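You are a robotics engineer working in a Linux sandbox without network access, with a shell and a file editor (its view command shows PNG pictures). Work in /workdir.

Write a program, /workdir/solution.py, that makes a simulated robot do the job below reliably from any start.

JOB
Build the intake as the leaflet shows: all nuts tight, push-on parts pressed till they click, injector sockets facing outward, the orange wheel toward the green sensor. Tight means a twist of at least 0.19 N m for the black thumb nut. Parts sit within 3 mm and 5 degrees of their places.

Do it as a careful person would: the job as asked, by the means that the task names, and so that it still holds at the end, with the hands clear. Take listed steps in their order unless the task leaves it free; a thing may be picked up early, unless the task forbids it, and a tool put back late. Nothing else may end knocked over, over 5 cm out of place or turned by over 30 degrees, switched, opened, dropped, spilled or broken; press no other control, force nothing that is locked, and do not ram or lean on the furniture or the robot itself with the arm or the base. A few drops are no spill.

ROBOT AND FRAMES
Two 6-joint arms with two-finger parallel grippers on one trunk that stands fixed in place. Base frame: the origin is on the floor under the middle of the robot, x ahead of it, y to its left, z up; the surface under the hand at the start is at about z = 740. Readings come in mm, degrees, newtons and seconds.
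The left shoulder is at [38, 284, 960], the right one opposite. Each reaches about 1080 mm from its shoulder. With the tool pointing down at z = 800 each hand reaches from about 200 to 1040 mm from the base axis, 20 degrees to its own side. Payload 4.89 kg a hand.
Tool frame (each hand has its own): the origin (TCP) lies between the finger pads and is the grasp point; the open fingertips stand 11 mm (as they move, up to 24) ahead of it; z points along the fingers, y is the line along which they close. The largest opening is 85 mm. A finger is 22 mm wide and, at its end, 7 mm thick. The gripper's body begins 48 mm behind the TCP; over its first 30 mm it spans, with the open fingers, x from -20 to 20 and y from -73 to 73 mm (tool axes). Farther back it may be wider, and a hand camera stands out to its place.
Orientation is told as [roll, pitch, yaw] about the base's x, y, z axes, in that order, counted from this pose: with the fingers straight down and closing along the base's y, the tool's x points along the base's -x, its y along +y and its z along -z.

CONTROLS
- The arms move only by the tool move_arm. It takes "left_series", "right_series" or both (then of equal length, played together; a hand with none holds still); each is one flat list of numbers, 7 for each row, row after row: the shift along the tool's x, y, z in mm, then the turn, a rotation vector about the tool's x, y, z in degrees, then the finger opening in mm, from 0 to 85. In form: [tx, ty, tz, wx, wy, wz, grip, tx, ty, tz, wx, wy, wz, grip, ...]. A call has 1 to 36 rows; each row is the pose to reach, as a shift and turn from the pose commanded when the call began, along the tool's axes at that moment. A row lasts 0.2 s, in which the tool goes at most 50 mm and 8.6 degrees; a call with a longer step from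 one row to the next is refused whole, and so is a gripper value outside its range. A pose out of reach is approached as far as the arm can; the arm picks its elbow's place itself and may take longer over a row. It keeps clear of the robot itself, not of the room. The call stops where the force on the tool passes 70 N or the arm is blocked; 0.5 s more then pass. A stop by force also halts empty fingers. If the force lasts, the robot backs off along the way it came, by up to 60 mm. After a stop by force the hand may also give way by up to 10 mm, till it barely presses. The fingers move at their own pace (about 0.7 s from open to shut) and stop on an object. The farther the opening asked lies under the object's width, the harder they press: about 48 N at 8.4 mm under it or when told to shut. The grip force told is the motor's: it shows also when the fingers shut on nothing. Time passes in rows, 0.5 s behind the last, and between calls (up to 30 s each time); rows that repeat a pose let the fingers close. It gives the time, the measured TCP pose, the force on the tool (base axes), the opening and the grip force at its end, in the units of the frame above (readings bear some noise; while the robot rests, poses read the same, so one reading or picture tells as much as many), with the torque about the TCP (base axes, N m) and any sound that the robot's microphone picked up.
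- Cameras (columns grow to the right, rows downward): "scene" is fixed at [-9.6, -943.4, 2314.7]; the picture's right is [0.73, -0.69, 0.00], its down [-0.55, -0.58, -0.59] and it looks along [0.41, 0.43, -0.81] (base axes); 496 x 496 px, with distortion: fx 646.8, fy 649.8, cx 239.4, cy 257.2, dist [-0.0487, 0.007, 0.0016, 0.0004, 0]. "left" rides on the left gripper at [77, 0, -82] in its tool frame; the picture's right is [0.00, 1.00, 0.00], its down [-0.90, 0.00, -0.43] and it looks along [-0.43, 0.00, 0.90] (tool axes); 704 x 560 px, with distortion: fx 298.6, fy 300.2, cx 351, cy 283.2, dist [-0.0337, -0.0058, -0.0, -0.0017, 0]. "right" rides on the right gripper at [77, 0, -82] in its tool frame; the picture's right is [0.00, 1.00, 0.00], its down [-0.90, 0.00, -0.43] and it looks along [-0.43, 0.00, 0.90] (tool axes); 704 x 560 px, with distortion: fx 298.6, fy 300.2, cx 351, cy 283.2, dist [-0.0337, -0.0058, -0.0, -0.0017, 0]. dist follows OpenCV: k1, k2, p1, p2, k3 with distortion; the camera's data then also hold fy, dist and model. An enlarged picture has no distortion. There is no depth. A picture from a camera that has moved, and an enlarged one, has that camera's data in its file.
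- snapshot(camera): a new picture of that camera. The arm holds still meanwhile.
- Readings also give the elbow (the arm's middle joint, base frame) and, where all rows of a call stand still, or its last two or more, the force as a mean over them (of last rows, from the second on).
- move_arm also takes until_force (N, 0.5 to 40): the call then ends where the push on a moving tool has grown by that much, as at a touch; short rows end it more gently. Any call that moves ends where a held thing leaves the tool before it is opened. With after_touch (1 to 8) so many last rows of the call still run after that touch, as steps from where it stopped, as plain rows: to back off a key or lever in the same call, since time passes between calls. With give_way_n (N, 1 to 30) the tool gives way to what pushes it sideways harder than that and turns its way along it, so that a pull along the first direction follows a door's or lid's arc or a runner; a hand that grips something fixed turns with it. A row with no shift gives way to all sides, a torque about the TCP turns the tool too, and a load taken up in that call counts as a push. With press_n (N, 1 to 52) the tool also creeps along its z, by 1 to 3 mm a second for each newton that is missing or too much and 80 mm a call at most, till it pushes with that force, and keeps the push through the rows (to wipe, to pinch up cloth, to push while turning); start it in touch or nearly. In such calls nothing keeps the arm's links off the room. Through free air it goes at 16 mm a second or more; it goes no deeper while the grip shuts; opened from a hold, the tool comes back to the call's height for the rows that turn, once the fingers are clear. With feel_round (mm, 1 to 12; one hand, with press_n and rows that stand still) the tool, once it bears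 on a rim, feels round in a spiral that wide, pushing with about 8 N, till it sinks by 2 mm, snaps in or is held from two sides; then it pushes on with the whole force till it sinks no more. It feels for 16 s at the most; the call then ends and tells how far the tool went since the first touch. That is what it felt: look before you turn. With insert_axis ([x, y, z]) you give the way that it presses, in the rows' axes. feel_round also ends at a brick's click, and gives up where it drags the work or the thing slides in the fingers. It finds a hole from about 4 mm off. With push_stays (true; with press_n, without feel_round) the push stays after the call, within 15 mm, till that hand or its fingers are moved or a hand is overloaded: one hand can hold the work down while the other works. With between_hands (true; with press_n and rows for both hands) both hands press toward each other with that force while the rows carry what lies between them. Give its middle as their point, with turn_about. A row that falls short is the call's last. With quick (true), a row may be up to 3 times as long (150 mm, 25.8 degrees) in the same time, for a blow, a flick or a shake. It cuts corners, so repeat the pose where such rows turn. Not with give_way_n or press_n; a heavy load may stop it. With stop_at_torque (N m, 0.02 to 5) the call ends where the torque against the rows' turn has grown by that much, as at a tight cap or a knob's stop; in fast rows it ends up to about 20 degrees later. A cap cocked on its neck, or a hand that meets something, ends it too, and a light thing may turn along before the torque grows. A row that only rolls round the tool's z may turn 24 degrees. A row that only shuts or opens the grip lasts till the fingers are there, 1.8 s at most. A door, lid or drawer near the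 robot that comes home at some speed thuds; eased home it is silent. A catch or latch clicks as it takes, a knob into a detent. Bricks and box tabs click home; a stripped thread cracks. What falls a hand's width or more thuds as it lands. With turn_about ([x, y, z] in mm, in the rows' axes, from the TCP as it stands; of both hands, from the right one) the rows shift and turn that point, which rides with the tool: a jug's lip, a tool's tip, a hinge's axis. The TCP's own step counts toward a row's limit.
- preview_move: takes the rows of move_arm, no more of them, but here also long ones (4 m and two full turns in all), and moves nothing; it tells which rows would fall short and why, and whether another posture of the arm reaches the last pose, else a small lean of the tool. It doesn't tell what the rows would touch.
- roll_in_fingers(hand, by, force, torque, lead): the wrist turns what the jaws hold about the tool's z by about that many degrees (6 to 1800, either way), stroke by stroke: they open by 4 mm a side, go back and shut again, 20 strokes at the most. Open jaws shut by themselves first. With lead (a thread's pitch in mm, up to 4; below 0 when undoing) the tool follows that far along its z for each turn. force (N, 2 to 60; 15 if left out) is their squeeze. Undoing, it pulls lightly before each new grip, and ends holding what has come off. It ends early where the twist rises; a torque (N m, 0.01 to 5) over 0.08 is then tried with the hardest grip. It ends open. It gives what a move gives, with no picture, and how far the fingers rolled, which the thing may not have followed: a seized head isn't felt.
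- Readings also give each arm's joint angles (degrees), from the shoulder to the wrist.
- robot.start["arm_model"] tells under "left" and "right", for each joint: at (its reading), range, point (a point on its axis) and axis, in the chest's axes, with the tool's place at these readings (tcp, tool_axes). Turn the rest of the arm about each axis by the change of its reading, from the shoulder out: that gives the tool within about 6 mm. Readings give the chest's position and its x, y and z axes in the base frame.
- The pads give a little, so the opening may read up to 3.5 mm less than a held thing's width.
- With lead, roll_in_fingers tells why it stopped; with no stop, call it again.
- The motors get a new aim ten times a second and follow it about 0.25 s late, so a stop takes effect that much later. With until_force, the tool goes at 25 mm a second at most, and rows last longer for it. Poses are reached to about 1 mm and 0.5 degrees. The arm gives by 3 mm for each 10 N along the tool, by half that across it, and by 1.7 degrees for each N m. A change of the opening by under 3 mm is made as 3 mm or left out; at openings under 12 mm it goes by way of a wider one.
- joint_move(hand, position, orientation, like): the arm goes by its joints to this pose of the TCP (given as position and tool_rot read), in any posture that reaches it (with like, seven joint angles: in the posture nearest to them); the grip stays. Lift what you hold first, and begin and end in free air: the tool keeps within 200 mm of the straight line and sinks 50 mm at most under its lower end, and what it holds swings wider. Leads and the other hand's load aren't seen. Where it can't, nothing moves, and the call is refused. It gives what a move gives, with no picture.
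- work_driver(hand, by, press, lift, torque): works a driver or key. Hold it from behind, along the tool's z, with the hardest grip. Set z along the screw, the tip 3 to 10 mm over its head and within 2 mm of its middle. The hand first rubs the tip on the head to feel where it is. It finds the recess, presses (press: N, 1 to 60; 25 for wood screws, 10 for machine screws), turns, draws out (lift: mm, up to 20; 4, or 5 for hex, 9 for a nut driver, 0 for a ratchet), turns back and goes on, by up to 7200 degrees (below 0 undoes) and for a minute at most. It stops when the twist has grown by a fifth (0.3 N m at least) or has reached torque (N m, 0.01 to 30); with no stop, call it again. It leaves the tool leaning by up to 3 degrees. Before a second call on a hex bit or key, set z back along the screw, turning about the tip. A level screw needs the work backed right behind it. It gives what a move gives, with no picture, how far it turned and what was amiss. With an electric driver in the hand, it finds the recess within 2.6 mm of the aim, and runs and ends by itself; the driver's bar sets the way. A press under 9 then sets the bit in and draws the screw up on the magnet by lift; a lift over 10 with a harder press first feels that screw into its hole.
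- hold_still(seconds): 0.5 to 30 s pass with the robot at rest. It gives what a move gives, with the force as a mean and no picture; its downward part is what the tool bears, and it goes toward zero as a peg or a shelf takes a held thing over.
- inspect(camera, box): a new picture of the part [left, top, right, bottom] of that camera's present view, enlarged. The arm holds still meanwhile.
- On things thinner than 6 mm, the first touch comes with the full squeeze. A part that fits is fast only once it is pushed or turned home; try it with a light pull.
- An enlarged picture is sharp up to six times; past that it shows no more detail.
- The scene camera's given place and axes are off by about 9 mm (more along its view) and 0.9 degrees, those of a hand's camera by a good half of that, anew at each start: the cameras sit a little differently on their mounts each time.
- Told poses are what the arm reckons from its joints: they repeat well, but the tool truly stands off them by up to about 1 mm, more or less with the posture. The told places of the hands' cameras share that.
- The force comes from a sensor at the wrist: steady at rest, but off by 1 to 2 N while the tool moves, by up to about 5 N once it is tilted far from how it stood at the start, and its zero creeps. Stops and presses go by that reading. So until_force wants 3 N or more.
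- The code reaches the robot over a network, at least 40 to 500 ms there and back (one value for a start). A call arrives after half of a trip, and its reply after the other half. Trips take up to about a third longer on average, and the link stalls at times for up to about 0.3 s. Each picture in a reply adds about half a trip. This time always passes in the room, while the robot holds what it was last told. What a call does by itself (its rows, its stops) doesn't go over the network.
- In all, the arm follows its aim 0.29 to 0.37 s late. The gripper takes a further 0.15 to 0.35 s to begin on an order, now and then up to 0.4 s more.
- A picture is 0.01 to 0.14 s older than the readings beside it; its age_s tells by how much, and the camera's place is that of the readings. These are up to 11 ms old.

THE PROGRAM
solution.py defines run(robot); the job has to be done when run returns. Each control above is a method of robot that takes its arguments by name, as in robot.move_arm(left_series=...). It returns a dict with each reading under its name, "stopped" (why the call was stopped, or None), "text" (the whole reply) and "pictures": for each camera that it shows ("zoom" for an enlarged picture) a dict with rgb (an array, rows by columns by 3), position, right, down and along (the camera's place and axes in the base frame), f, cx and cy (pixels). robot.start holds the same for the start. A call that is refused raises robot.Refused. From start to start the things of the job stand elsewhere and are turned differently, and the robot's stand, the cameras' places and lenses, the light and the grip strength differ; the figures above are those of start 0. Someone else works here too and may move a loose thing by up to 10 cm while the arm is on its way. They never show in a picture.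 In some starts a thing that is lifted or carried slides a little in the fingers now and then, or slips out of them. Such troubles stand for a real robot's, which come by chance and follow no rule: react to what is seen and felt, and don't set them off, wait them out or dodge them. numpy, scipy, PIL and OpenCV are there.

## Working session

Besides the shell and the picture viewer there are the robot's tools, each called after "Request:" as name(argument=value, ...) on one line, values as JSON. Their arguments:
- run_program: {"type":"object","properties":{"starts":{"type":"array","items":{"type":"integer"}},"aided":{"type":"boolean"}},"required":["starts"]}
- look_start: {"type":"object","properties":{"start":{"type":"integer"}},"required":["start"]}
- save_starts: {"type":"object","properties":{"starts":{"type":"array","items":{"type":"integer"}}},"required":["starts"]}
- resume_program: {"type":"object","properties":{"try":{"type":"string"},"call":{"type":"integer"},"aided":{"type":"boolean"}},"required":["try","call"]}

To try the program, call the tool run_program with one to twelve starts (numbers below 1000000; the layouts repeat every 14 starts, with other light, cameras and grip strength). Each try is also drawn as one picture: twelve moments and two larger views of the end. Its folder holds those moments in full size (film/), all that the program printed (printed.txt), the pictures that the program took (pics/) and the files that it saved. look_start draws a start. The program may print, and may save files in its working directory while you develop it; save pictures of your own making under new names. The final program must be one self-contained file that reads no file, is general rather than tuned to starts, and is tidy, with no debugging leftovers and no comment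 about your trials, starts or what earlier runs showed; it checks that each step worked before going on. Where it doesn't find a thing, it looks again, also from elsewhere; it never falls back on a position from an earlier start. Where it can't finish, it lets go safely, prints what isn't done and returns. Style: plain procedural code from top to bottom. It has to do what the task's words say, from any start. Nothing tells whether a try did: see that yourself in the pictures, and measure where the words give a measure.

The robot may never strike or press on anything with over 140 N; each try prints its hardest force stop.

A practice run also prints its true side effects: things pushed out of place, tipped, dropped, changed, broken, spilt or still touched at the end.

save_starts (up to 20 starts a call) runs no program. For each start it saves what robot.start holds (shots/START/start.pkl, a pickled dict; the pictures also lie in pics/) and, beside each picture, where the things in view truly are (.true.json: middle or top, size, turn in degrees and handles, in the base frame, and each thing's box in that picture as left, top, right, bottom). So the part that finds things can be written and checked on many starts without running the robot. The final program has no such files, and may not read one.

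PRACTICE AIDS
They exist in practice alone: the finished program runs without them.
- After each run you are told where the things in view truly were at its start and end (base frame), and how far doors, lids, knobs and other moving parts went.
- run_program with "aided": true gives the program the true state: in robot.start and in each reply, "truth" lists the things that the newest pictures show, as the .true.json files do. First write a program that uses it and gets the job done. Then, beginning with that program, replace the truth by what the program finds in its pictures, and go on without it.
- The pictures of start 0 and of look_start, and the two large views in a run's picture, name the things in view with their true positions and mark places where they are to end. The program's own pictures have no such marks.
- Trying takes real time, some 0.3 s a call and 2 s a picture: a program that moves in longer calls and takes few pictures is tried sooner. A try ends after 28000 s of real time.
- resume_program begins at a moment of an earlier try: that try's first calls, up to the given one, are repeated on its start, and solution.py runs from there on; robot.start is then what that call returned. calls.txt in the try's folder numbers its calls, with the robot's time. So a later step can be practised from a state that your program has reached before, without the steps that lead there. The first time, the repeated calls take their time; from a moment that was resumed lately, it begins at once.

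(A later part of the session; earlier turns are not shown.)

```bash
cd /workdir && cat src/50_planning.py
```

```text
# ---------------------------------------------------------------- room to move

MAP_CORNER, MAP_SIZE = np.array([250, -950]), np.array([1200, 1900])
# From easy to tight: the fingers' gap beside the part, the margin to other things, and the cost of it.
ROOMS = ((6, 4, 0), (4, 2.5, 1), (2.5, 1.2, 3))


def footprint(thing):
    """The heights of a thing's top over the cells of the map that it covers."""
    if not np.array_equal(thing.get('drawn'), thing['pose']):
        thing['drawn'], thing['patches'] = thing['pose'], []
        for piece in model(thing['kind'])['solids']:
            corners = apply(thing['pose'], np.vstack(piece['rings']))[:, :2] - MAP_CORNER
            low, high = (np.clip(c, 0, MAP_SIZE).astype(int) for c in (corners.min(0), corners.max(0) + 2))
            x, y = np.arange(low[0], high[0])[:, None] + MAP_CORNER[0], np.arange(low[1], high[1]) + MAP_CORNER[1]
            normals = piece['normals'] @ thing['pose'][:3, :3].T
            bottom, top = np.zeros(high - low), np.full(high - low, 2000.0)
            for (a, b, c), offset in zip(normals, piece['offsets'] + normals @ thing['pose'][:3, 3]):
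                height = (offset - a * x - b * y) / (c or 1e-9)
                bottom, top = (np.maximum(bottom, height), top) if c < 0 else (bottom, np.minimum(top, height))
            thing['patches'].append((tuple(map(slice, low, high)), np.where(top >= bottom, top, 0).astype(np.int16)))
    return thing['patches']


def height_map(things):
    heights = np.zeros(MAP_SIZE, np.int16)
    for thing in things:
        for cells, tops in footprint(thing):
            heights[cells] = np.maximum(heights[cells], tops)
    return heights


def widened(heights, margin):
    size = 2 * round(margin) + 1
    shape = cv2.getStructuringElement(cv2.MORPH_ELLIPSE if margin < 5 else cv2.MORPH_RECT, (size, size))
    return cv2.dilate(heights, shape) + np.int16(margin + 1)


def room_maps(heights):
    return [widened(heights, margin) for _, margin, _ in ROOMS]


def height_at(heights, points):
    return heights[tuple(np.clip(points[..., k] - MAP_CORNER[k] + 0.5, 0, MAP_SIZE[k] - 1).astype(int) for k in (0, 1))]


def clear_of(heights, points, floor=1.3):
    """Whether each point lies over the map and over the table."""
    return (points[..., 2] > height_at(heights, points)) & (points[..., 2] > TABLE + floor)


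@functools.lru_cache(None)
def hand_points(opening):
    """Points on the hand; the farther from the fingertips, the more they stand out."""
    pads, pieces = pad_pieces(opening), gripper_pieces(opening)
    cloud = [edge_samples(pads, 4)[:, 0], *(ring for piece in pads for ring in piece['rings'])]
    for solids, step, margin in ((pieces[len(pads):], 7, 0.5), (WRIST_PIECES, 13, 5)):
        points, normals, _ = surface_samples(solids, step)
        cloud += [points + margin * normals, edge_samples(solids, 2 * step)[:, 0]]
    return np.vstack(cloud)


def room_at(T, width, maps):
    """The easiest of the ROOMS in which the fingers can come down round a part and shut; None if none."""
    if clear_of(maps[-1], apply(T, hand_points(round(width)))).all():
        for room, heights in zip(ROOMS, maps):
            points = hand_points(min(85, round(width + 2 * room[0])))
            if all(clear_of(heights, apply(P, points)).all() for P in (T, backed_off(T, 20))):
                return room
    return None


def backed_off(T, distance):
    """The pose from which the fingers come down: as straight above as the plane of their pads allows."""
    return shifted(T, distance * unit(Z - T[..., :3, 1] * T[..., 2:3, 1]))


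def way_is_clear(hand, poses, heights, tall):
    """Whether the arm, the hand and what it holds can pass through the poses."""
    poses = np.concatenate([line(A, B, 12) for A, B in zip(poses, poses[1:])])
    joints = joints_for(hand, poses)
    balls = arm_at(hand, joints)[1]
    if not in_range(joints, 5).all() or not clear_of(tall, balls[:, :9]).all():
        return False
    if arm_gap(balls, arm_balls(other(hand), other(hand)['aim'])).min() < 10 or shoulder_gap(hand, balls).min() < 5:
        return False
    points = hand_points(round(min(85, hand['opening'])))
    if hand['held']:
        skin = model(hand['held']['kind'])['skin']
        points = np.vstack([points, apply(hand['hold'], skin[::1 + len(skin) // 500])])
    return clear_of(heights, apply(poses, points), 8).all()


def way_up(hand, T, height):
    """The corners of a way up from a pose; at the end of the arm's reach it slants towards the shoulder."""
    inward = unit((hand['shoulder'] - T[:3, 3]) * [1, 1, 0])
    for early, late in ((0, 0), (0, 0.3), (0, 0.6), (0.3, 0.6)):
        first = shifted(T, min(height, 30) * (Z + early * inward))
        top = shifted(first, max(height - 30, 0) * (Z + late * inward))
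        if in_range(joints_for(hand, np.array([first, top])), 2 + 10 * early).all():
            return [T, first, top]
    return None


def plan_way(hand, goal):
    """Rows that lead to a pose, over all that stands between."""
    plain = height_map(others())
    heights, tall = widened(plain, 12), widened(plain, 65)
    rises = []
    for T in (hand['aim'], goal):
        ways = filter(None, (way_up(hand, T, height) for height in (0, 20, 45, 75, 110, 150, 200, 260)))
        rises.append([way for way in ways if way_is_clear(hand, [way[-1]] * 2, heights, tall)])
    ends = sorted(itertools.product(*rises), key=lambda pair: pair[0][-1][2, 3] + pair[1][-1][2, 3])
    inner = shifted(between(hand['aim'], goal, 0.5), 0)
    inner[:3, 3] = 520, inner[1, 3], TABLE + 330
    for through in ([], [inner]):
        for up, down in ends:
            stations = [up[-1], *through, down[-1]]
            across = [T for A, B in zip(stations, stations[1:]) for T in joint_way(hand, A, B, 20 if hand['held'] else 35)]
            if in_range(joints_for(hand, np.array(stations)), 5).all() and way_is_clear(hand, [up[-1]] + across, heights, tall):
                rows = [[T for A, B, step in zip(way, way[1:], steps) if not np.allclose(A, B) for T in line(A, B, step)]
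                        for way, steps in ((up, (20, 20)), (down[::-1], (20, 10)))]
                return rows[0] + across + rows[1]
    return None


# ---------------------------------------------------------------- holds and routes

def pinch(at, width, spins_of_fingers, tilts, bites, cost=0, axes=np.eye(3)):
    """Holds whose pads meet at a point. `bites` tells how far the fingertips reach past it."""
    at = np.array([0, 0, at] if np.isscalar(at) else at, float)
    turns = pairs(turn(np.array(spins_of_fingers)[:, None] * Z), turn(np.array(tilts)[:, None] * Y))
    return [(pose(at, axes) @ turns @ pose(R=DOWN) @ pose((bite - fingertip(width)) * Z), width, cost + 0.7 * i)
            for i, bite in enumerate(bites)]


def around(middles, spread, step):
    return [middle + offset for middle in middles for offset in np.arange(-spread, spread + 0.1, step)]


ANY_SPIN, ALONG_X, ALONG_Y = range(0, 360, 15), (90, 270), (0, 180)
STEEP, ANY_TILT, SIDEWAYS = around([0], 30, 7.5), around([0], 135, 7.5), around([-90, 90], 40, 10)
ENDS = rot(90 * X)
PINCHES = {
    'injector': pinch(31, 17, around(ALONG_Y, 15, 7.5), STEEP, (7, 4))
    + pinch(9, 17, np.arange(0, 360, 7.5), SIDEWAYS, (5.5, 3.5)) + pinch(12, 17, np.arange(0, 360, 7.5), SIDEWAYS, (5.5, 3.5), 0.3)
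    + pinch((-5.2, 0, 31.5), 27.3, around(ALONG_X, 7.5, 7.5), SIDEWAYS, (5, 3), 1)
    + pinch(52, 10, np.arange(0, 360, 7.5), SIDEWAYS, (4,), 2) + pinch(26, 52, ALONG_Y, ANY_SPIN, (5, 3), 2, ENDS),
    'rail': [hold for y in (0, -20, 20) for hold in pinch((0, y, 18), 19, ALONG_X, ANY_TILT, (7, 2), abs(y) / 10)],
    'cover': pinch(53, 40, ANY_SPIN, STEEP, (4.5, 3, 1.5)),
    'nut': pinch(9.6, 23.2, ANY_SPIN, ANY_TILT + [-6, -4.5, 4.5, 6], (5.5, 3, 1))
    + pinch(6.5, 23.2, ANY_SPIN, SIDEWAYS, (5.5, 3, 1), 0.5) + pinch(7.5, 15, ALONG_Y, ANY_SPIN, (7,), 2, ENDS),
    'blue trumpet': pinch(53, 50, ANY_SPIN, ANY_TILT, (12, 7)) + pinch(9.5, 42, ANY_SPIN, SIDEWAYS, (10,), 1),
    'silver trumpet': pinch(35, 50, ANY_SPIN, ANY_TILT, (11, 7)) + pinch(9.5, 42, ANY_SPIN, SIDEWAYS, (10,), 1),
    'green sensor': pinch(16, 18, ANY_SPIN, ANY_TILT, (6, 4)) + pinch(4, 19, ANY_SPIN, SIDEWAYS, (6, 4), 1.5)
    + pinch(13, 26, ALONG_Y, ANY_SPIN, (7,), 2, ENDS),
    'grey sensor': pinch(9.5, 20, ALONG_X, ANY_TILT, (5.5, 3.5)) + pinch(9.5, 28, ALONG_Y, ANY_TILT, (5.5, 3.5))
    + pinch(12.5, 25, ALONG_Y, ANY_SPIN, (4,), 2, ENDS),
    'restrictor': pinch(50, 47, ANY_SPIN, ANY_TILT, (11, 7)) + pinch(8, 49, ANY_SPIN, SIDEWAYS, (11,), 1)
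    + pinch(31, 62, ALONG_Y, ANY_SPIN, (10,), 2, ENDS),
    'throttle': pinch(17, 48.6, ANY_SPIN, ANY_TILT, (9, 4)) + pinch(32, 39.6, ANY_SPIN, STEEP, (4.5,), 2),
    'filter': pinch(50, 48, ANY_SPIN, ANY_TILT, (10, 5)) + pinch(13, 57.2, ANY_SPIN, SIDEWAYS, (8,), 1),
}


def only_pads_touch(points, width):
    """Whether a part, given by its points in the tool's frame, keeps clear of the rest of the gripper."""
    x, y, z = points.T
    back = fingertip(width) - z
    beside = (back > 0) & (abs(x) < np.interp(back, (0, 3.7, 30, 36), (7.3, 11.3, 11.3, 20)))
    return not (beside & (abs(y) < width / 2 + 35) & ((abs(y) > width / 2 + 1) | (z < -45))).any()


@functools.lru_cache(None)
def holds(kind):
    """The tool poses in a part's frame at which it is usually held, their widths and their costs."""
    m = model(kind)
    points = np.vstack([m['skin'][::1 + len(m['skin']) // 1500], m['corners']])
    kept = [(G, width, cost) for poses, width, cost in PINCHES[kind] for G in poses
            if only_pads_touch(apply(inv(G), points), width)]
    return tuple(map(np.array, zip(*kept)))


def rough_holds(hand, kind, P, count=20000):
    """Holds found by trial for a part as it lies: wherever two of its faces would meet the pads squarely."""
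    m, random, up = model(kind), np.random.default_rng(), P[2, :3]
    skin, normals = (m[key][::1 + len(m['skin']) // 3000] for key in ('skin', 'skin_normals'))
    i = random.choice(np.flatnonzero(abs(normals @ up) < 0.6), count)
    y = unit(normals[i] + random.normal(0, 0.07, (count, 3)))
    z = np.einsum('nij,nj->ni', rot(y * random.uniform(-60, 60, (count, 1))), unit(y * (y @ up)[:, None] - up))
    tips = pose(skin[i], np.stack([np.cross(y, z), y, z], -1)) @ pose(random.uniform((-6, 0, 3), (6, 0, 11), (count, 3)))
    kept = [(np.eye(4), 0, np.inf)]
    for G in tips[stance_cost(hand, P @ tips @ pose(-22 * Z)) < np.inf][:4000]:
        points, facing = apply(inv(G), skin), normals @ G[:3, 1]
        x, y, z = points.T
        under_pads = (z < 0) & (z > -36) & (abs(x) < np.interp(-z, (0, 3.7), (7, 11)))
        low, high = y[under_pads].min(), y[under_pads].max()
        a, b = (points[under_pads & (z < -2.5) & (abs(y - face) < 0.6) & (side * facing > 0.93)] for face, side in ((low, -1), (high, 1)))
        if len(a) and len(b) and high - low < 72 and norm((a[:, None] - b)[..., ::2], axis=-1).min() < 1.5 + (high - low) / 6:
            middle, bite = apply(G, (a.mean(0) + b.mean(0)) / 2), min(-a[:, 2].min(), -b[:, 2].min(), 8)
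            G = G @ pose([0, (low + high) / 2, -fingertip(high - low)])
            if only_pads_touch(apply(inv(G), skin), high - low):
                kept.append((G, high - low, 8 - bite + norm(np.cross(middle - m['centre'], up)) / 8))
    return tuple(map(np.array, zip(*kept)))


def stance_cost(hand, T, rise=30):
    """How awkward tool poses are for an arm; infinite where it cannot take them and rise from them."""
    joints = joints_for(hand, T)
    fine = in_range(joints) & in_range(joints_for(hand, shifted(T, rise * Z))) & (shoulder_gap(hand, arm_at(hand, joints)[1]) > 30)
    cost = (joints[..., 5] / 130) ** 4 + (18 / joints[..., 2].clip(8)) ** 2 + ((joints[..., 4] - 90) / 65) ** 4
    for missed in hand['unreached']:
        cost += 10 * (norm((T - missed)[..., :3, 3], axis=-1) < 100) * (angle(T[..., :3, 2], missed[:3, 2]) < 20)
    return np.where(fine, cost + norm(T[..., :3, 3] - hand['shoulder'], axis=-1) / 400, np.inf)


def lean(T):
    return angle(T[..., :3, 2], -Z)


def cheapest(legs):
    return min(filter(None, legs), key=lambda leg: leg['cost'], default=None)


def picks(hand, choice, P, maps):
    """The holds of a choice by which a hand can take a part from a pose, the cheapest first."""
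    grips, widths, costs = choice
    T = P @ grips
    cost = costs + stance_cost(hand, T) + (lean(T) / 30) ** 2 + (T[:, 2, 1] / 0.15) ** 2
    rooms = [(i, room_at(T[i], widths[i], maps)) for i in np.flatnonzero((cost < np.inf) & (lean(T) < 63) & (abs(T[:, 2, 1]) < 0.62))]
    found = [dict(cost=cost[i] + room[2], hand=hand, hold=grips[i], width=widths[i], pick_room=room) for i, room in rooms if room]
    return sorted(found, key=lambda pick: pick['cost'])


def holds_from_above(hand, kind, most_lean):
    """The holds by which a hand might bring a part to its seat, whether or not it can take it so."""
    return [dict(cost=cost, hand=hand, hold=G, width=width) for G, width, cost in zip(*holds(kind)) if lean(G) < most_lean]


def carry(options, goals, maps, most_lean):
    """The cheapest of one hand's picks and the goal poses that go together, as a leg of a route; None if none."""
    if not options:
        return None
    T = pairs(goals, np.array([pick['hold'] for pick in options]))
    upright = np.flatnonzero(lean(T) < most_lean)
    cost = np.array([pick['cost'] for pick in options])[upright % len(options)]
    cost += stance_cost(options[0]['hand'], T[upright]) + (lean(T[upright]) / (most_lean / 2.5)) ** 2
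    best = None
    for k in np.argsort(cost)[:150]:
        if cost[k] >= (best['cost'] if best else np.inf):
            break
        pick = options[upright[k] % len(options)]
        room = room_at(T[upright[k]], pick['width'], maps)
        if room:
            best = cheapest([best, dict(pick, cost=cost[k] + room[2] / 2, goal=goals[upright[k] // len(options)], room=room)])
    return best


def hands_apart(A, width_a, B, width_b):
    """Whether two hands can hold the same part, the second coming in with its fingers open."""
    solids = gripper_pieces(round(width_a + 8)) + gripper_pieces(round(width_a)) + WRIST_PIECES
    return all(depth_in(solids, apply(inv(A) @ B, hand_points(round(width_b + gap)))).max() < -1.8 for gap in (0, 11))


def from_shoulders(places):
    return np.max([norm((places - hand['shoulder'])[:, :2], axis=1) for hand in world['hands']], axis=0)


def meeting(giver, A, B):
    """A pose over the table at which two hands can hold a part by the holds A and B, and draw back; None if none."""
    places = places_on_table(65)
    places = places[np.argsort(from_shoulders(places) + 1000 * ~on_table(places, 120))[:5]]
    turns = pairs(np.concatenate([[np.eye(4)], pairs(spins(45), turn(np.outer((30, 60, 90), X)))]), spins(15))
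    poses = pairs(pose(np.vstack([places + 140 * Z, places + 230 * Z])), turns)
    stances = [(hand, np.array([poses @ G, poses @ G @ pose(-110 * Z)])) for hand, G in ((giver, A), (other(giver), B))]
    cost = poses[:, 2, 3] / 100 - 4 * poses[:, 2, 2]
    cost += sum(stance_cost(hand, T).sum(0) + (lean(T[0]) / 90) ** 4 for hand, T in stances)
    heights, tall = (widened(height_map(others()), margin) for margin in (35, 80))
    for i in np.argsort(cost)[:min(400, np.isfinite(cost).sum())]:
        a, b = (arm_balls(hand, T[:, i]) for hand, T in stances)
        if arm_gap(a[:, None], b, 8).min() > 75 and clear_of(tall, np.array([a, b])[:, :, :9], 80).all():
            if all(clear_of(heights, apply(T[:, i], hand_points(30)), 35).all() for _, T in stances):
                return poses[i]
    return None


def hand_over_leg(kind, options, goals, maps, most_lean):
    """A leg on which the other hand takes the part over and brings it to the goal; None if none."""
    giver = options[0]['hand']
    from_above = holds_from_above(other(giver), kind, most_lean)
    for _ in range(6):
        second = carry(from_above, goals, maps, most_lean)
        if not second:
            break
        apart = [pick for pick in options if norm((pick['hold'] - second['hold'])[:3, 3]) > 20 and pick['hold'][2, 3] < 30]
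        for pick in apart[:25 if kind == 'injector' else 150]:
            if hands_apart(pick['hold'], pick['width'], second['hold'], second['width']):
                if meeting(giver, pick['hold'], second['hold']) is not None:
                    return dict(pick, cost=pick['cost'] + second['cost'], second=second)
        from_above = [pick for pick in from_above if pick['hold'] is not second['hold']]
    return None


def near_edge(places):
    """How far places lie within the margin of the table from which a part might roll off."""
    return np.maximum(240 - abs(places[..., None, :2] - world['table']).min((-1, -2)), 0)


def room_round(heights, places):
    return height_at(cv2.distanceTransform((heights == 0).astype(np.uint8), cv2.DIST_L2, 3), places)


def free_spots(heights, count):
    """Roomy places on the table, within easy reach and well away from its edges."""
    places = places_on_table(20)
    places = places[on_table(places, 55)]
    room = room_round(heights, places)
    merit, spots = np.minimum(room, 90) - np.maximum(from_shoulders(places) - 820, 0) / 8 - near_edge(places) / 4, []
    for spot in world['bad spots']:
        merit[norm(places - spot, axis=1) < 70] -= 100
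    while len(spots) < count and merit.max() > -np.inf:
        spots.append((places[merit.argmax()], room[merit.argmax()]))
        merit[norm(places - spots[-1][0], axis=1) < 90] = -np.inf
    return spots


def resting_goals(kind, heights):
    """Sets of poses in which a part can be put down on the way, upright ones first."""
    m = model(kind)
    rests = sorted(m['rests'][:{'injector': 2, 'rail': 1}.get(kind)], key=lambda rest: -rest[2, 2])
    spots = [spot for spot, room in free_spots(heights, 8) if room > min(m['radius'], 60) + 10]
    for rest in rests:
        for spot in spots:
            poses = pose(spot) @ spins(15) @ rest
            poses = poses[clear_of(heights, apply(poses, m['spots']) + 2 * Z, 0).all(1)]
            if len(poses) >= 6:
                yield from [poses] if kind in ROUND and abs(rest[2, 2]) > 0.9 else np.array_split(poses, 6)


def plan_route(thing, seats, most_lean, rough):
    """The first leg of the shortest route of a part to one of its seat poses; None if none.

    A `rough` route begins with a hold found by trial, which only serves to get the part to a better place.
    """
    kind, heights, hands = thing['kind'], height_map(others(thing)), world['hands']
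    maps = room_maps(heights)
    if not any(carry(holds_from_above(hand, kind, most_lean), seats, maps, most_lean) for hand in hands):
        return None
    routes, seen, detours = [[]], list(thing.get('stops', [])), 0
    while routes:
        route = routes.pop(0)
        P, by_trial = route[-1]['goal'] if route else thing['pose'], rough and not route
        options = [picks(hand, rough_holds(hand, kind, P) if by_trial else holds(kind), P, maps) for hand in hands]
        leg = None if by_trial else cheapest(carry(found, seats, maps, most_lean) for found in options)
        if not leg and (kind == 'injector' and not by_trial or kind == 'rail' and P[2, 2] < 0.5):
            leg = cheapest(hand_over_leg(kind, found, seats, maps, most_lean) for found in options if found)
        if leg:
            return dict(route[0] if route else leg, last=not route)
        if any(options) and detours < 8:
            detours += 1
            stops = (cheapest(carry(found, goals, maps, 63) for found in options) for goals in resting_goals(kind, heights))
            fresh = [leg for leg in stops if leg and not any(same_pose(kind, leg['goal'], T, 30, 30) for T in seen)]
            for leg in sorted(fresh, key=lambda leg: leg['cost'] - 10 * leg['goal'][2, 2] + near_edge(leg['goal'][:3, 3]) / 40)[:8]:
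                seen.append(leg['goal'])
                routes.append(route + [leg])
            routes.sort(key=lambda route: 0.9 * len(route) - round(route[-1]['goal'][2, 2]))
    return None


def drag_ways(thing, heights):
    """The free level shifts of a part, along its axis if it can roll; those towards more room and the arms first."""
    P, ways = thing['pose'], 60 * spins(10)[:, :3, 0]
    rolls = thing['kind'] in (*ROUND, 'injector') and abs(P[2, 2]) < 0.5
    points = apply(P, model(thing['kind'])['spots']) + 2 * Z
    free = [clear_of(heights, points + share * ways[:, None], 0).sum(1) for share in np.linspace(0, 1, 7)]
    ways = ways[(np.min(free, axis=0) == free[0]) & (abs(ways @ P[:3, 2]) >= 55 * rolls)]
    ends = centre_of(thing) + ways
    reach = np.min([norm((ends - hand['shoulder'])[:, :2], axis=1) for hand in world['hands']], axis=0)
    return ways[np.argsort(np.maximum(reach, 900) + near_edge(ends) / 2 - np.minimum(room_round(heights, ends), 70))]


def plan_drag(thing, count=20000):
    """A hand, a tool pose with the shut fingertips on top of a part, and a shift that is free for both; None if none."""
    m, P, random = model(thing['kind']), thing['pose'], np.random.default_rng()
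    heights, own = height_map(others(thing)), height_map([thing])
    turns = rot(random.uniform(-55, 55, (count, 3)) * [1, 1, 0]) @ rot(random.uniform(0, 360, (count, 1)) * Z) @ DOWN
    corners = apply(pose(R=turns), np.vstack([piece['rings'][1] for piece in pad_pieces(0)]))
    spots = random.choice(apply(P, m['skin'][m['skin_normals'] @ P[2, :3] > 0.97]), count)
    poses = pose(spots - corners[range(count), corners[..., 2].argmin(1)], turns)
    cost = lean(poses) / 15 + norm((spots - centre_of(thing))[:, :2], axis=1) / 5 - spots[:, 2] / 3
    margins, points = room_maps(heights)[1], hand_points(0)
    for way in drag_ways(thing, heights)[:8]:
        for hand in sorted(world['hands'], key=lambda hand: norm(hand['shoulder'] - P[:3, 3])):
            costs = cost + stance_cost(hand, poses, 10) + stance_cost(hand, shifted(poses, way), 10)
            for i in np.argsort(costs)[:min(300, np.isfinite(costs).sum())]:
                on_the_way = apply(shifted(poses[i], np.outer(np.linspace(0, 1, 7), way)), points)
                if clear_of(own, on_the_way[0] + Z).all() and clear_of(margins, on_the_way, 3).all():
                    return hand, poses[i], way
    return None
```

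```bash
cd /workdir && cat src/60_handling.py src/30_arm.py
```

```text
# ---------------------------------------------------------------- handling the parts

# The push-on parts: the height of their top, and the opening at which the fingertips bear on it.
PUSH_ON = {'injector': (52, 0), 'grey sensor': (25, 0), 'green sensor': (26, 0), 'restrictor': (62, 30),
           'throttle': (36.2, 30), 'filter': (54, 24)}
# Parts may touch from this height over their seats on, and are jammed if they stay higher than that.
ENTRY, JAMMED = 12, 3.3
NUT_TORQUE, OVER_NUT = 0.3, 32
NUDGES = [(0, 0), (0, 0), (1.2, 0), (-1.2, 0), (0, 1.2), (0, -1.2), (2.4, 0), (-2.4, 0)]


def held_pose(hand):
    return hand['tool'] @ hand['hold']


def grasp(hand, thing, T, width):
    """Come down on a part with the open fingers and shut them on it; gently on the soft filter."""
    start, soft = hand['aim'], thing['kind'] == 'filter'
    if feel_down(hand, T, 8) < 2:
        opening, error = hand['grip'], inv(hand['tool']) @ T
        set_grip(hand, width - 9 if soft else 0)
        felt = np.clip(width - 1, hand['opening'], hand['opening'] + 4 * soft)
        if abs(felt + 1 - width) < 4 and hand['squeeze'] > 8:
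            hold = pose(error[:3, 3] * [1, 0, 1], rot(rotvec(error) * Y)) @ inv(T) @ thing['pose']
            hand.update(held=thing, hold=hold, width=felt, warned=False)
            thing['hand'] = hand['name']
            return
        set_grip(hand, opening)
    move_straight(hand, start)
    raise Trouble(f'the fingers missed the {thing["kind"]}')


def come_over(thing, leg):
    """Bring the open fingers over a part, and have a last look at it."""
    hand, m = leg['hand'], model(thing['kind'])
    park(other(hand))
    set_grip(hand, leg['width'] + 2 * leg['pick_room'][0])
    travel(hand, backed_off(thing['pose'] @ leg['hold'], 22))
    view = take_view(hand, centre_of(thing), m['radius'] + 15)
    found, quality = fit_edges(m, thing['pose'], [view], (2, 2, 0.1, 0.05, 0.05, 0.5), others(thing), count=900)
    if quality > 0.35:
        thing['pose'] = found
    elif thing['tries'] < 4 and len(visible_edges(m, thing['pose'], view, others(thing))) > 50:
        raise Trouble(f'the {thing["kind"]} is no longer at its place')


def pick_up(thing, leg):
    T = thing['pose'] @ leg['hold']
    grasp(leg['hand'], thing, T, leg['width'])
    move_straight(leg['hand'], backed_off(T, 25), 12)


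def let_go(hand, gap):
    """Open the fingers and lift them off the part."""
    thing, hand['held'] = hand['held'], None
    thing.update(pose=held_pose(hand), hand=None)
    set_grip(hand, hand['width'] + 1 + 2 * gap)
    move_straight(hand, backed_off(hand['aim'], 28), 12)


def look_at_held(hand):
    """Measure how the part lies in the fingers; it may have slid or swung between the pads. Gives the picture."""
    kind = hand['held']['kind']
    view = take_view(hand, apply(held_pose(hand), model(kind)['centre'] * 0.6), model(kind)['radius'] + 18)
    pivot = apply(inv(hand['hold']), (fingertip(hand['width']) - 5) * Z)
    T, quality = fit_likely(kind, view['tool'] @ hand['hold'], view, (0.6, 0.25, 0.6, 0.3, 1), (1.5, 0.3, 5, 0.5, 7),
                            axes=view['tool'][:3, :3], centre=pivot)
    if quality > 0.25:
        hand['hold'] = inv(view['tool']) @ T
    return view


def put_down(hand, goal, gap):
    """Set the held part on the table. After a touch at the wrong height it is tried once more, elsewhere."""
    thing = hand['held']
    travel(hand, shifted(goal, 45 * Z) @ inv(hand['hold']))
    note_changes(take_view(hand))
    look_at_held(hand)
    T = goal @ inv(hand['hold'])
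    move_straight(hand, shifted(T, 40 * Z))
    if abs(feel_down(hand, shifted(T, -8 * Z), 4) - 8) > 5 and not hand['warned']:
        hand['warned'] = True
        world['bad spots'].append(goal[:3, 3])
        move_straight(hand, shifted(T, 45 * Z), 12)
        raise Trouble('the table was not felt where it should be')
    let_go(hand, gap)
    thing.update(pose=on_the_table(thing['kind'], thing['pose']), stops=[goal, *thing.get('stops', [])[:3]])


def drag(thing):
    """Press the shut fingertips on a part that no hold suits, and drag it to a better place."""
    plan = plan_drag(thing)
    if plan:
        hand, T, way = plan
        park(other(hand))
        set_grip(hand, 0)
        travel(hand, shifted(T, 20 * Z))
        if feel_to(hand, shifted(T, -4 * Z), 4):
            pressed = shifted(hand['aim'], -2 * Z)
            send(hand, [pressed, *line(pressed, shifted(pressed, way), 5)])
            thing['pose'] = shifted(thing['pose'], way)
        move_straight(hand, shifted(hand['aim'], 25 * Z), 12)


def hand_over(giver, leg):
    """Pass the held part to the other hand."""
    taker, thing = leg['hand'], giver['held']
    m = model(thing['kind'])
    place = meeting(giver, inv(giver['hold']), leg['hold'])
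    if place is None:
        raise Trouble('the hands cannot meet')
    travel(giver, place @ inv(giver['hold']))
    look_at_held(giver)
    set_grip(taker, leg['width'] + 11)
    travel(taker, held_pose(giver) @ leg['hold'] @ pose(-110 * Z))
    move_straight(taker, held_pose(giver) @ leg['hold'] @ pose(-38 * Z))
    view = take_view(taker, apply(held_pose(giver), m['centre']), m['radius'] + 15)
    thing['pose'], quality = fit_edges(m, held_pose(giver), [view], (1.2, 1.2, 0.8, 1, 1, 3), (), taker['tool'][:3, :3], 3000)
    T = thing['pose'] @ leg['hold']
    try:
        move_straight(taker, T @ pose(-30 * Z))
        grasp(taker, thing, T, leg['width'])
    except Trouble:
        move_straight(taker, T @ pose(-110 * Z))
        raise
    giver['held'] = None
    set_grip(giver, giver['width'] + 10)
    move_straight(giver, giver['aim'] @ pose(-110 * Z))
    park(giver)


def line_up(hand, support, place, first):
    """Bring the held part over its place on the support, by sight. Gives the seat's pose as this arm finds it."""
    thing, seat = hand['held'], support['pose'] @ place
    m, above = dict(model(support['kind']), centre=place[:3, 3]), (ENTRY + 7) * Z
    for again in range(3):
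        T = shifted(seat, above) @ inv(hand['hold'])
        if not in_range(joints_for(hand, T)) or lean(T) > 35:
            raise Trouble(f'the {thing["kind"]} has swung too far in the fingers')
        (travel if first and not again else move_straight)(hand, T)
        views = [look_at_held(hand), take_view(hand)]
        known = others(support) + [dict(thing, pose=views[0]['tool'] @ hand['hold'])]
        found, quality = fit_edges(m, support['pose'], views[::-1], (0.7, 0.7, 0.35, 0.3, 0.3, 0.3), known, count=300)
        seat = (found if quality > 0.2 else support['pose']) @ place
        if quality > GOOD_FIT:
            support['pose'] = between(support['pose'], found, 0.3)
        if same_pose(thing['kind'], shifted(seat, above), held_pose(hand), 3, 3):
            break
    return seat


def press(hand, home, force, give=2.5, jammed=JAMMED):
    """Push the tool down to `home`, yielding sideways, till it clicks, jams, slides or bears the force."""
    move_straight(hand, shifted(home, (ENTRY + 2) * Z))
    rest, world['clicks'] = hand['force'], 0
    feel_to(hand, shifted(home, -2 * Z), 4)
    for _ in range(40):
        push, height = hand['force'] - rest, (hand['tool'] - home)[2, 3]
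        if world['clicks'] or height < -give or push[2] > (force if height < jammed else min(force, 22)):
            break
        step = np.r_[np.clip(0.13 * push[:2], -1, 1), -2.5 if push[2] < 20 else -1.6]
        if send(hand, [shifted(hand['aim'], step)] * 2):
            break
    send(hand, line(hand['aim'], shifted(hand['tool'], -0.5 * Z), 6))


def nearest_hold(hand, thing, seat, choice, most_lean):
    """Of some holds on a seated part, the one that the hand can take most upright and with little turning; None if none."""
    options = [dict(hand=hand, hold=G, width=width, cost=cost + lean(G) / 3 + norm(rotvec(inv(hand['aim']) @ seat @ G)) / 30)
               for G, width, cost in choice if lean(G) < most_lean]
    leg = carry(options, seat[None], room_maps(height_map(others(thing))), most_lean)
    return leg and leg['hold']


def press_on_top(hand, thing, seat):
    """Press a part that the fingers could not push home with the fingertips from above."""
    height, opening = PUSH_ON[thing['kind']]
    poses = pinch(height, opening, ANY_SPIN, (0, -7.5, 7.5, -15, 15), (0,))[0][0]
    hold = nearest_hold(hand, thing, seat, [(G, opening, 0) for G in poses], 17)
    if hold is not None:
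        home = seat @ hold
        move_straight(hand, shifted(home if (hand['aim'] - home)[2, 3] > 10 else hand['aim'], 25 * Z))
        set_grip(hand, opening)
        press(hand, home, 60, 9, 2 * JAMMED)
        move_straight(hand, shifted(hand['aim'], 22 * Z), 12)
        set_grip(hand, hand['width'] + 10)


def about_nut(hand, T, degrees):
    """A tool pose turned clockwise about the axis of the held nut."""
    axis = pose((T @ hand['hold'])[:3, 3])
    return axis @ turn(np.multiply.outer(degrees, -Z)) @ inv(axis) @ T


def start_thread(hand, home):
    """Set the nut on its stud and give it a first turn under a light push. Tells whether it then holds."""
    angles, over = np.arange(5, 171, 5), shifted(home, ENTRY * Z)
    back, ahead = (5 * np.cumprod(in_range(joints_for(hand, about_nut(hand, over, way * angles)))).sum() for way in (-1, 1))
    back = np.clip(110 - ahead, 0, back)
    move_straight(hand, about_nut(hand, over, -back))
    feel_to(hand, shifted(about_nut(hand, home, -back), -2 * Z), 4)
    angles = np.linspace(0, back + ahead, 23)
    send(hand, shifted(about_nut(hand, hand['aim'], angles), -np.outer(1.5 + angles / 360, Z)))
    turned = hand['aim']
    caught = feel_to(hand, shifted(turned, 7 * Z), 7)
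    if caught:
        send(hand, line(hand['aim'], shifted(turned, 1.5 * Z)))
    return caught


def roll_tight(hand):
    """Roll the nut between the fingers till the twist stops it, and lift them off. Tells whether it came tight."""
    for _ in range(5):
        reply = take_readings(world['robot'].roll_in_fingers(hand=hand['name'], by=1080, lead=1.0, torque=NUT_TORQUE))
        hand.update(aim=hand['tool'], grip=hand['opening'])
        if reply['stopped']:
            break
    set_grip(hand, max(hand['grip'], OVER_NUT))
    move_straight(hand, shifted(hand['aim'], 28 * Z), 12)
    return 'torque asked' in (reply['stopped'] or '')


def tighten(hand, thing, seat):
    """Stand the hand squarely over a nut that is on its stud, and run it down. The strokes need a bent elbow."""
    set_grip(hand, OVER_NUT)
    for least_elbow in (16, 20, 0, 0):
        thing['pose'] = pose(thing['pose'][:3, 3], seat[:3, :3])
        low = shifted(thing['pose'], (seat - thing['pose'])[2, 3] * Z)
        bent = joints_for(hand, low @ holds('nut')[0])[:, 2] > least_elbow
        hold = nearest_hold(hand, thing, low, itertools.compress(zip(*holds('nut')), bent), 8)
        if hold is not None:
            move_straight(hand, thing['pose'] @ hold, 8)
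            if roll_tight(hand):
                thing['pose'] = seat
                return
            view = take_view(hand, centre_of(thing), 35)
            thing['pose'], quality = fit_likely('nut', thing['pose'], view, (0.5, 0.5, 1.5, 0.5, 0.5), (1, 1, 3, 2, 2), others(thing))
            if quality < 0.4:
                break
    raise Trouble('the nut did not come tight')


def insert(hand, support, place, gap):
    """Put the held part in its place and press it home, or start a nut on its stud. Gives the seat's pose."""
    thing = hand['held']
    kind = thing['kind']
    for attempt, nudge in enumerate(NUDGES):
        seat = line_up(hand, support, place, attempt == 0)
        home = seat @ inv(hand['hold'])
        home = shifted(home, home[:3, :2] @ nudge * [1, 1, 0])
        if kind == 'nut':
            if start_thread(hand, home):
                hand['held'] = None
                thing.update(pose=held_pose(hand), hand=None)
                return seat
        else:
            press(hand, home, 42 if kind in PUSH_ON else 14)
            if kind in PUSH_ON and not world['clicks']:
                look_at_held(hand)
            if world['clicks'] or (held_pose(hand) - seat)[2, 3] < JAMMED:
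                let_go(hand, gap)
                if kind in PUSH_ON and not world['clicks']:
                    press_on_top(hand, thing, seat)
                    if not world['clicks']:
                        raise Trouble(f'the {kind} did not click')
                return seat
        move_straight(hand, shifted(hand['aim'], 12 * Z), 4)
    raise Trouble(f'the {kind} does not go in')


def check_seated(hand, thing, seat):
    """Look whether a part that has been let go sits in its place; from other sides too if it seems not to."""
    kind, m, views = thing['kind'], model(thing['kind']), []
    while hand:
        views.append(take_view(hand, apply(seat, m['centre']), m['radius'] + 18))
        found, quality = fit_likely(kind, seat, views[-1], (0.5, 0.5, 0.7, 0.5, 0.5), (0.7, 0.7, 3, 2, 2), others(thing))
        if quality > 0.4:
            thing['pose'] = found
            if same_pose(kind, found, seat, 3.3, 4.5):
                thing.update(pose=shifted(found, (seat - found)[2, 3] * Z) if kind == 'cover' else seat, loose=False)
                return
        hand = len(views) < 3 and go_and_see(world['hands'], apply(seat, m['spots'][:30]), 150 + m['radius'] / 2, earlier=views)
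    raise Trouble(f'the {kind} does not sit right')


def lay_aside(hand):
    """Put the held part down at a free spot, as it rests or else as it hangs in the upright hand."""
    kind, heights = hand['held']['kind'], height_map(others())
    maps = room_maps(heights)
    hanging = pose(R=DOWN) @ hand['hold']
    lowest = min(apply(hanging, model(kind)['corners'])[:, 2].min(), -fingertip(hand['width']) - 3)
    fallback = [pose(spot - lowest * Z) @ spins(30) @ hanging for spot, _ in free_spots(heights, 6)]
    for goals in itertools.chain(resting_goals(kind, heights), fallback):
        T = goals @ inv(hand['hold'])
        cost = stance_cost(hand, T) + np.where(lean(T) < 63, lean(T) / 30, np.inf)
        for i in np.argsort(cost)[:4]:
            if cost[i] < np.inf and room_at(T[i], hand['width'], maps):
                return put_down(hand, goals[i], 5)
    raise Trouble(f'there is no room for the {kind}')


def recover():
    """After trouble: give up parts that have slipped out, and put down those still held."""
    for hand in world['hands']:
        hand['aim'] = hand['tool']
        if has_lost(hand):
            thing, hand['held'] = hand['held'], None
            thing.update(pose=held_pose(hand), hand=None)
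            lose(thing)
            set_grip(hand, 40)
    for hand in world['hands']:
        if hand['held']:
            park(other(hand))
            lay_aside(hand)
# ---------------------------------------------------------------- the arms

world = {}
DOWN = np.diag([-1.0, 1, -1])
JOINT_LOW, JOINT_HIGH = np.array([[-160, -90, 8, -58, 15, -170], [160, 105, 156, 265, 165, 170]])
BALL_RADII = np.array([65, 65, 60, 50, 50, 55, 55, 55, 55, 35, 70, 45])


class Trouble(Exception):
    """A step did not work."""


def dot(a, b):
    return (a * b).sum(-1)


def swung(ahead, pitch):
    return ahead * np.sin(pitch)[..., None] + Z * np.cos(pitch)[..., None]


def joints_for(hand, T):
    """The joint angles for tool poses; the elbow reads zero where a pose is out of reach."""
    side, x, z = hand['side'], T[..., :3, 0], T[..., :3, 2]
    wrist = T[..., :3, 3] - 242 * z - hand['shoulder']
    pan = np.arctan2(wrist[..., 1], wrist[..., 0]) + side * np.arcsin(134 / norm(wrist[..., :2], axis=-1).clip(134))
    ahead = np.stack([np.cos(pan), np.sin(pan), 0 * pan], -1)
    across = np.cross(Z, ahead)
    link = unit(np.cross(z, across))
    out, up = dot(wrist - 100 * link, ahead), (wrist - 100 * link)[..., 2]
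    elbow = np.arccos(np.clip((out ** 2 + up ** 2 - 425 ** 2 - 392 ** 2) / (2 * 425 * 392), -1, 1))
    lift = np.arctan2(out, up) - np.arctan2(392 * np.sin(elbow), 425 + 392 * np.cos(elbow))
    return np.degrees(np.stack([-side * pan, lift, elbow, lift + elbow + np.arctan2(link[..., 2], dot(link, ahead)),
                                np.arccos(np.clip(-side * dot(z, across), -1, 1)),
                                np.arctan2(side * dot(x, np.cross(z, link)), -dot(x, link))], -1))


def arm_at(hand, joints):
    """The tool poses for joint angles, and the centres of the balls that stand for the arm."""
    side, (pan, lift, elbow, bend, swing, roll) = hand['side'], np.radians(np.moveaxis(joints, -1, 0))
    ahead = np.stack([np.cos(pan), -side * np.sin(pan), 0 * pan], -1)
    inward = -side * np.cross(Z, ahead)
    knee = hand['shoulder'] + 425 * swung(ahead, lift)
    forearm, link = 392 * swung(ahead, lift + elbow), swung(ahead, lift + elbow - bend + np.pi / 2)
    wrist = knee + forearm + 134 * inward + 100 * link
    z = side * np.cross(link, inward) * np.sin(swing)[..., None] + inward * np.cos(swing)[..., None]
    x = side * np.cross(z, link) * np.sin(roll)[..., None] - link * np.cos(roll)[..., None]
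    balls = [(hand['shoulder'] + knee) / 2 + 138 * inward, knee + 138 * inward, knee, knee + 0.4 * forearm,
             knee + 0.7 * forearm, knee + forearm, wrist - 100 * link, wrist, wrist + 100 * z,
             wrist + 148 * z + 83 * x, wrist + 180 * z, wrist + 235 * z]
    return pose(wrist + 242 * z, np.stack([x, np.cross(z, x), z], -1)), np.stack(balls, -2)


def in_range(joints, slack=0):
    return ((joints > JOINT_LOW - slack) & (joints < JOINT_HIGH + slack)).all(-1)


def arm_balls(hand, T):
    return arm_at(hand, joints_for(hand, T))[1]


def arm_gap(a, b, count=len(BALL_RADII)):
    """The least distance between two arms, by their first `count` balls."""
    gaps = norm(a[..., :, None, :] - b[..., None, :, :], axis=-1) - BALL_RADII[:, None] - BALL_RADII
    gaps[..., count:, count:] = np.inf
    return gaps.min((-1, -2))


def shoulder_gap(hand, balls):
    """The least distance between an arm and the housing of the other shoulder."""
    return (norm(balls - [50, -350 * hand['side'], 960], axis=-1) - BALL_RADII).min(-1) - 175


def other(hand):
    return next(h for h in world['hands'] if h is not hand)


def take_readings(reply):
    world['clicks'] += 'snap' in (reply.get('heard') or '')
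    for hand in world['hands']:
        name = hand['name']
        axes = Rotation.from_euler('xyz', reply[name + '_tool_rot'], degrees=True).as_matrix() @ DOWN
        hand.update(tool=pose(reply[name + '_position'], axes), opening=reply[name + '_gripper_width'],
                    squeeze=reply[name + '_grip_force'], force=np.array(reply.get(name + '_mean force') or reply[name + '_contact_force']))
    return reply


def has_lost(hand):
    return hand['held'] is not None and (hand['opening'] < hand['width'] - 8 or hand['squeeze'] < 5)


def between(A, B, shares):
    shares = np.asarray(shares)[..., None]
    return pose(A[:3, 3] + shares * (B - A)[:3, 3], A[:3, :3] @ rot(shares * rotvec(inv(A) @ B)))


def line(A, B, step=30):
    """Rows along the straight way from one pose to another."""
    count = int(max(norm((B - A)[:3, 3]) / step, norm(rotvec(inv(A) @ B)) / 7)) + 1
    return between(A, B, np.arange(1, count + 1) / count)


def joint_way(hand, A, B, step):
    """Rows along which all joints turn evenly from one pose to another."""
    poses = arm_at(hand, np.linspace(joints_for(hand, A), joints_for(hand, B), 400))[0]
    steps = inv(poses[:-1]) @ poses[1:]
    rows = np.cumsum(np.maximum(norm(steps[:, :3, 3], axis=1) / step, norm(rotvec(steps), axis=1) / 7))
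    return np.concatenate([poses[np.searchsorted(rows, np.arange(1, rows[-1]))], [B]])


def send(hand, poses, **options):
    """Play poses as rows. Gives the reason if the robot stopped on the way."""
    for start in range(0, len(poses), 24):
        batch = np.array(poses[start:start + 24])
        steps = inv(hand['aim']) @ batch
        rows = np.c_[steps[:, :3, 3], rotvec(steps), np.full(len(steps), hand['grip'])]
        reply = take_readings(world['robot'].move_arm(**{hand['name'] + '_series': rows.ravel().tolist()}, **options))
        hand['aim'] = hand['tool'] if reply['stopped'] else batch[-1]
        if has_lost(hand):
            raise Trouble(f'the {hand["held"]["kind"]} slipped out')
        if reply['stopped']:
            return reply['stopped']
    return None


def glide(hand, poses):
    """Move through free air, and bring the reckoned aim in line with the readings."""
    length = norm((poses[-1] - hand['aim'])[:3, 3]) + 3 * norm(rotvec(inv(hand['aim']) @ poses[-1]))
    stopped = send(hand, [*poses, poses[-1]])
    miss = norm((hand['tool'] - poses[-1])[:3, 3])
    hand['aim'] = between(hand['aim'], hand['tool'], min(1, 0.35 + length / 200 + (miss > 3)))
    if miss > 15 and not stopped:
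        hand['unreached'].append(poses[-1])
    if miss > 15 or stopped:
        raise Trouble(f'the {hand["name"]} arm did not get through: {stopped}')


def move_straight(hand, T, step=20):
    try:
        glide(hand, line(hand['aim'], T, step))
    except Trouble as trouble:
        if 'left the tool' not in str(trouble):
            raise
        glide(hand, line(hand['aim'], T, step))


def feel_to(hand, T, force):
    """Move slowly towards a pose. Tells whether the hand touched something on the way."""
    return send(hand, line(hand['aim'], T, 4), until_force=force) is not None


def feel_down(hand, T, force):
    """Move slowly towards a pose till a touch holds the hand up. Gives the way that is left."""
    left = np.inf
    while feel_to(hand, T, force):
        before, left = left, norm((hand['tool'] - T)[:3, 3])
        if left < 2 or left > before - 1.5:
            return left
    return 0


def set_grip(hand, opening):
    if abs(opening - hand['grip']) > 0.5:
        hand['grip'] = float(np.clip(opening, 0, 85))
        send(hand, [hand['aim']] * 5)
```

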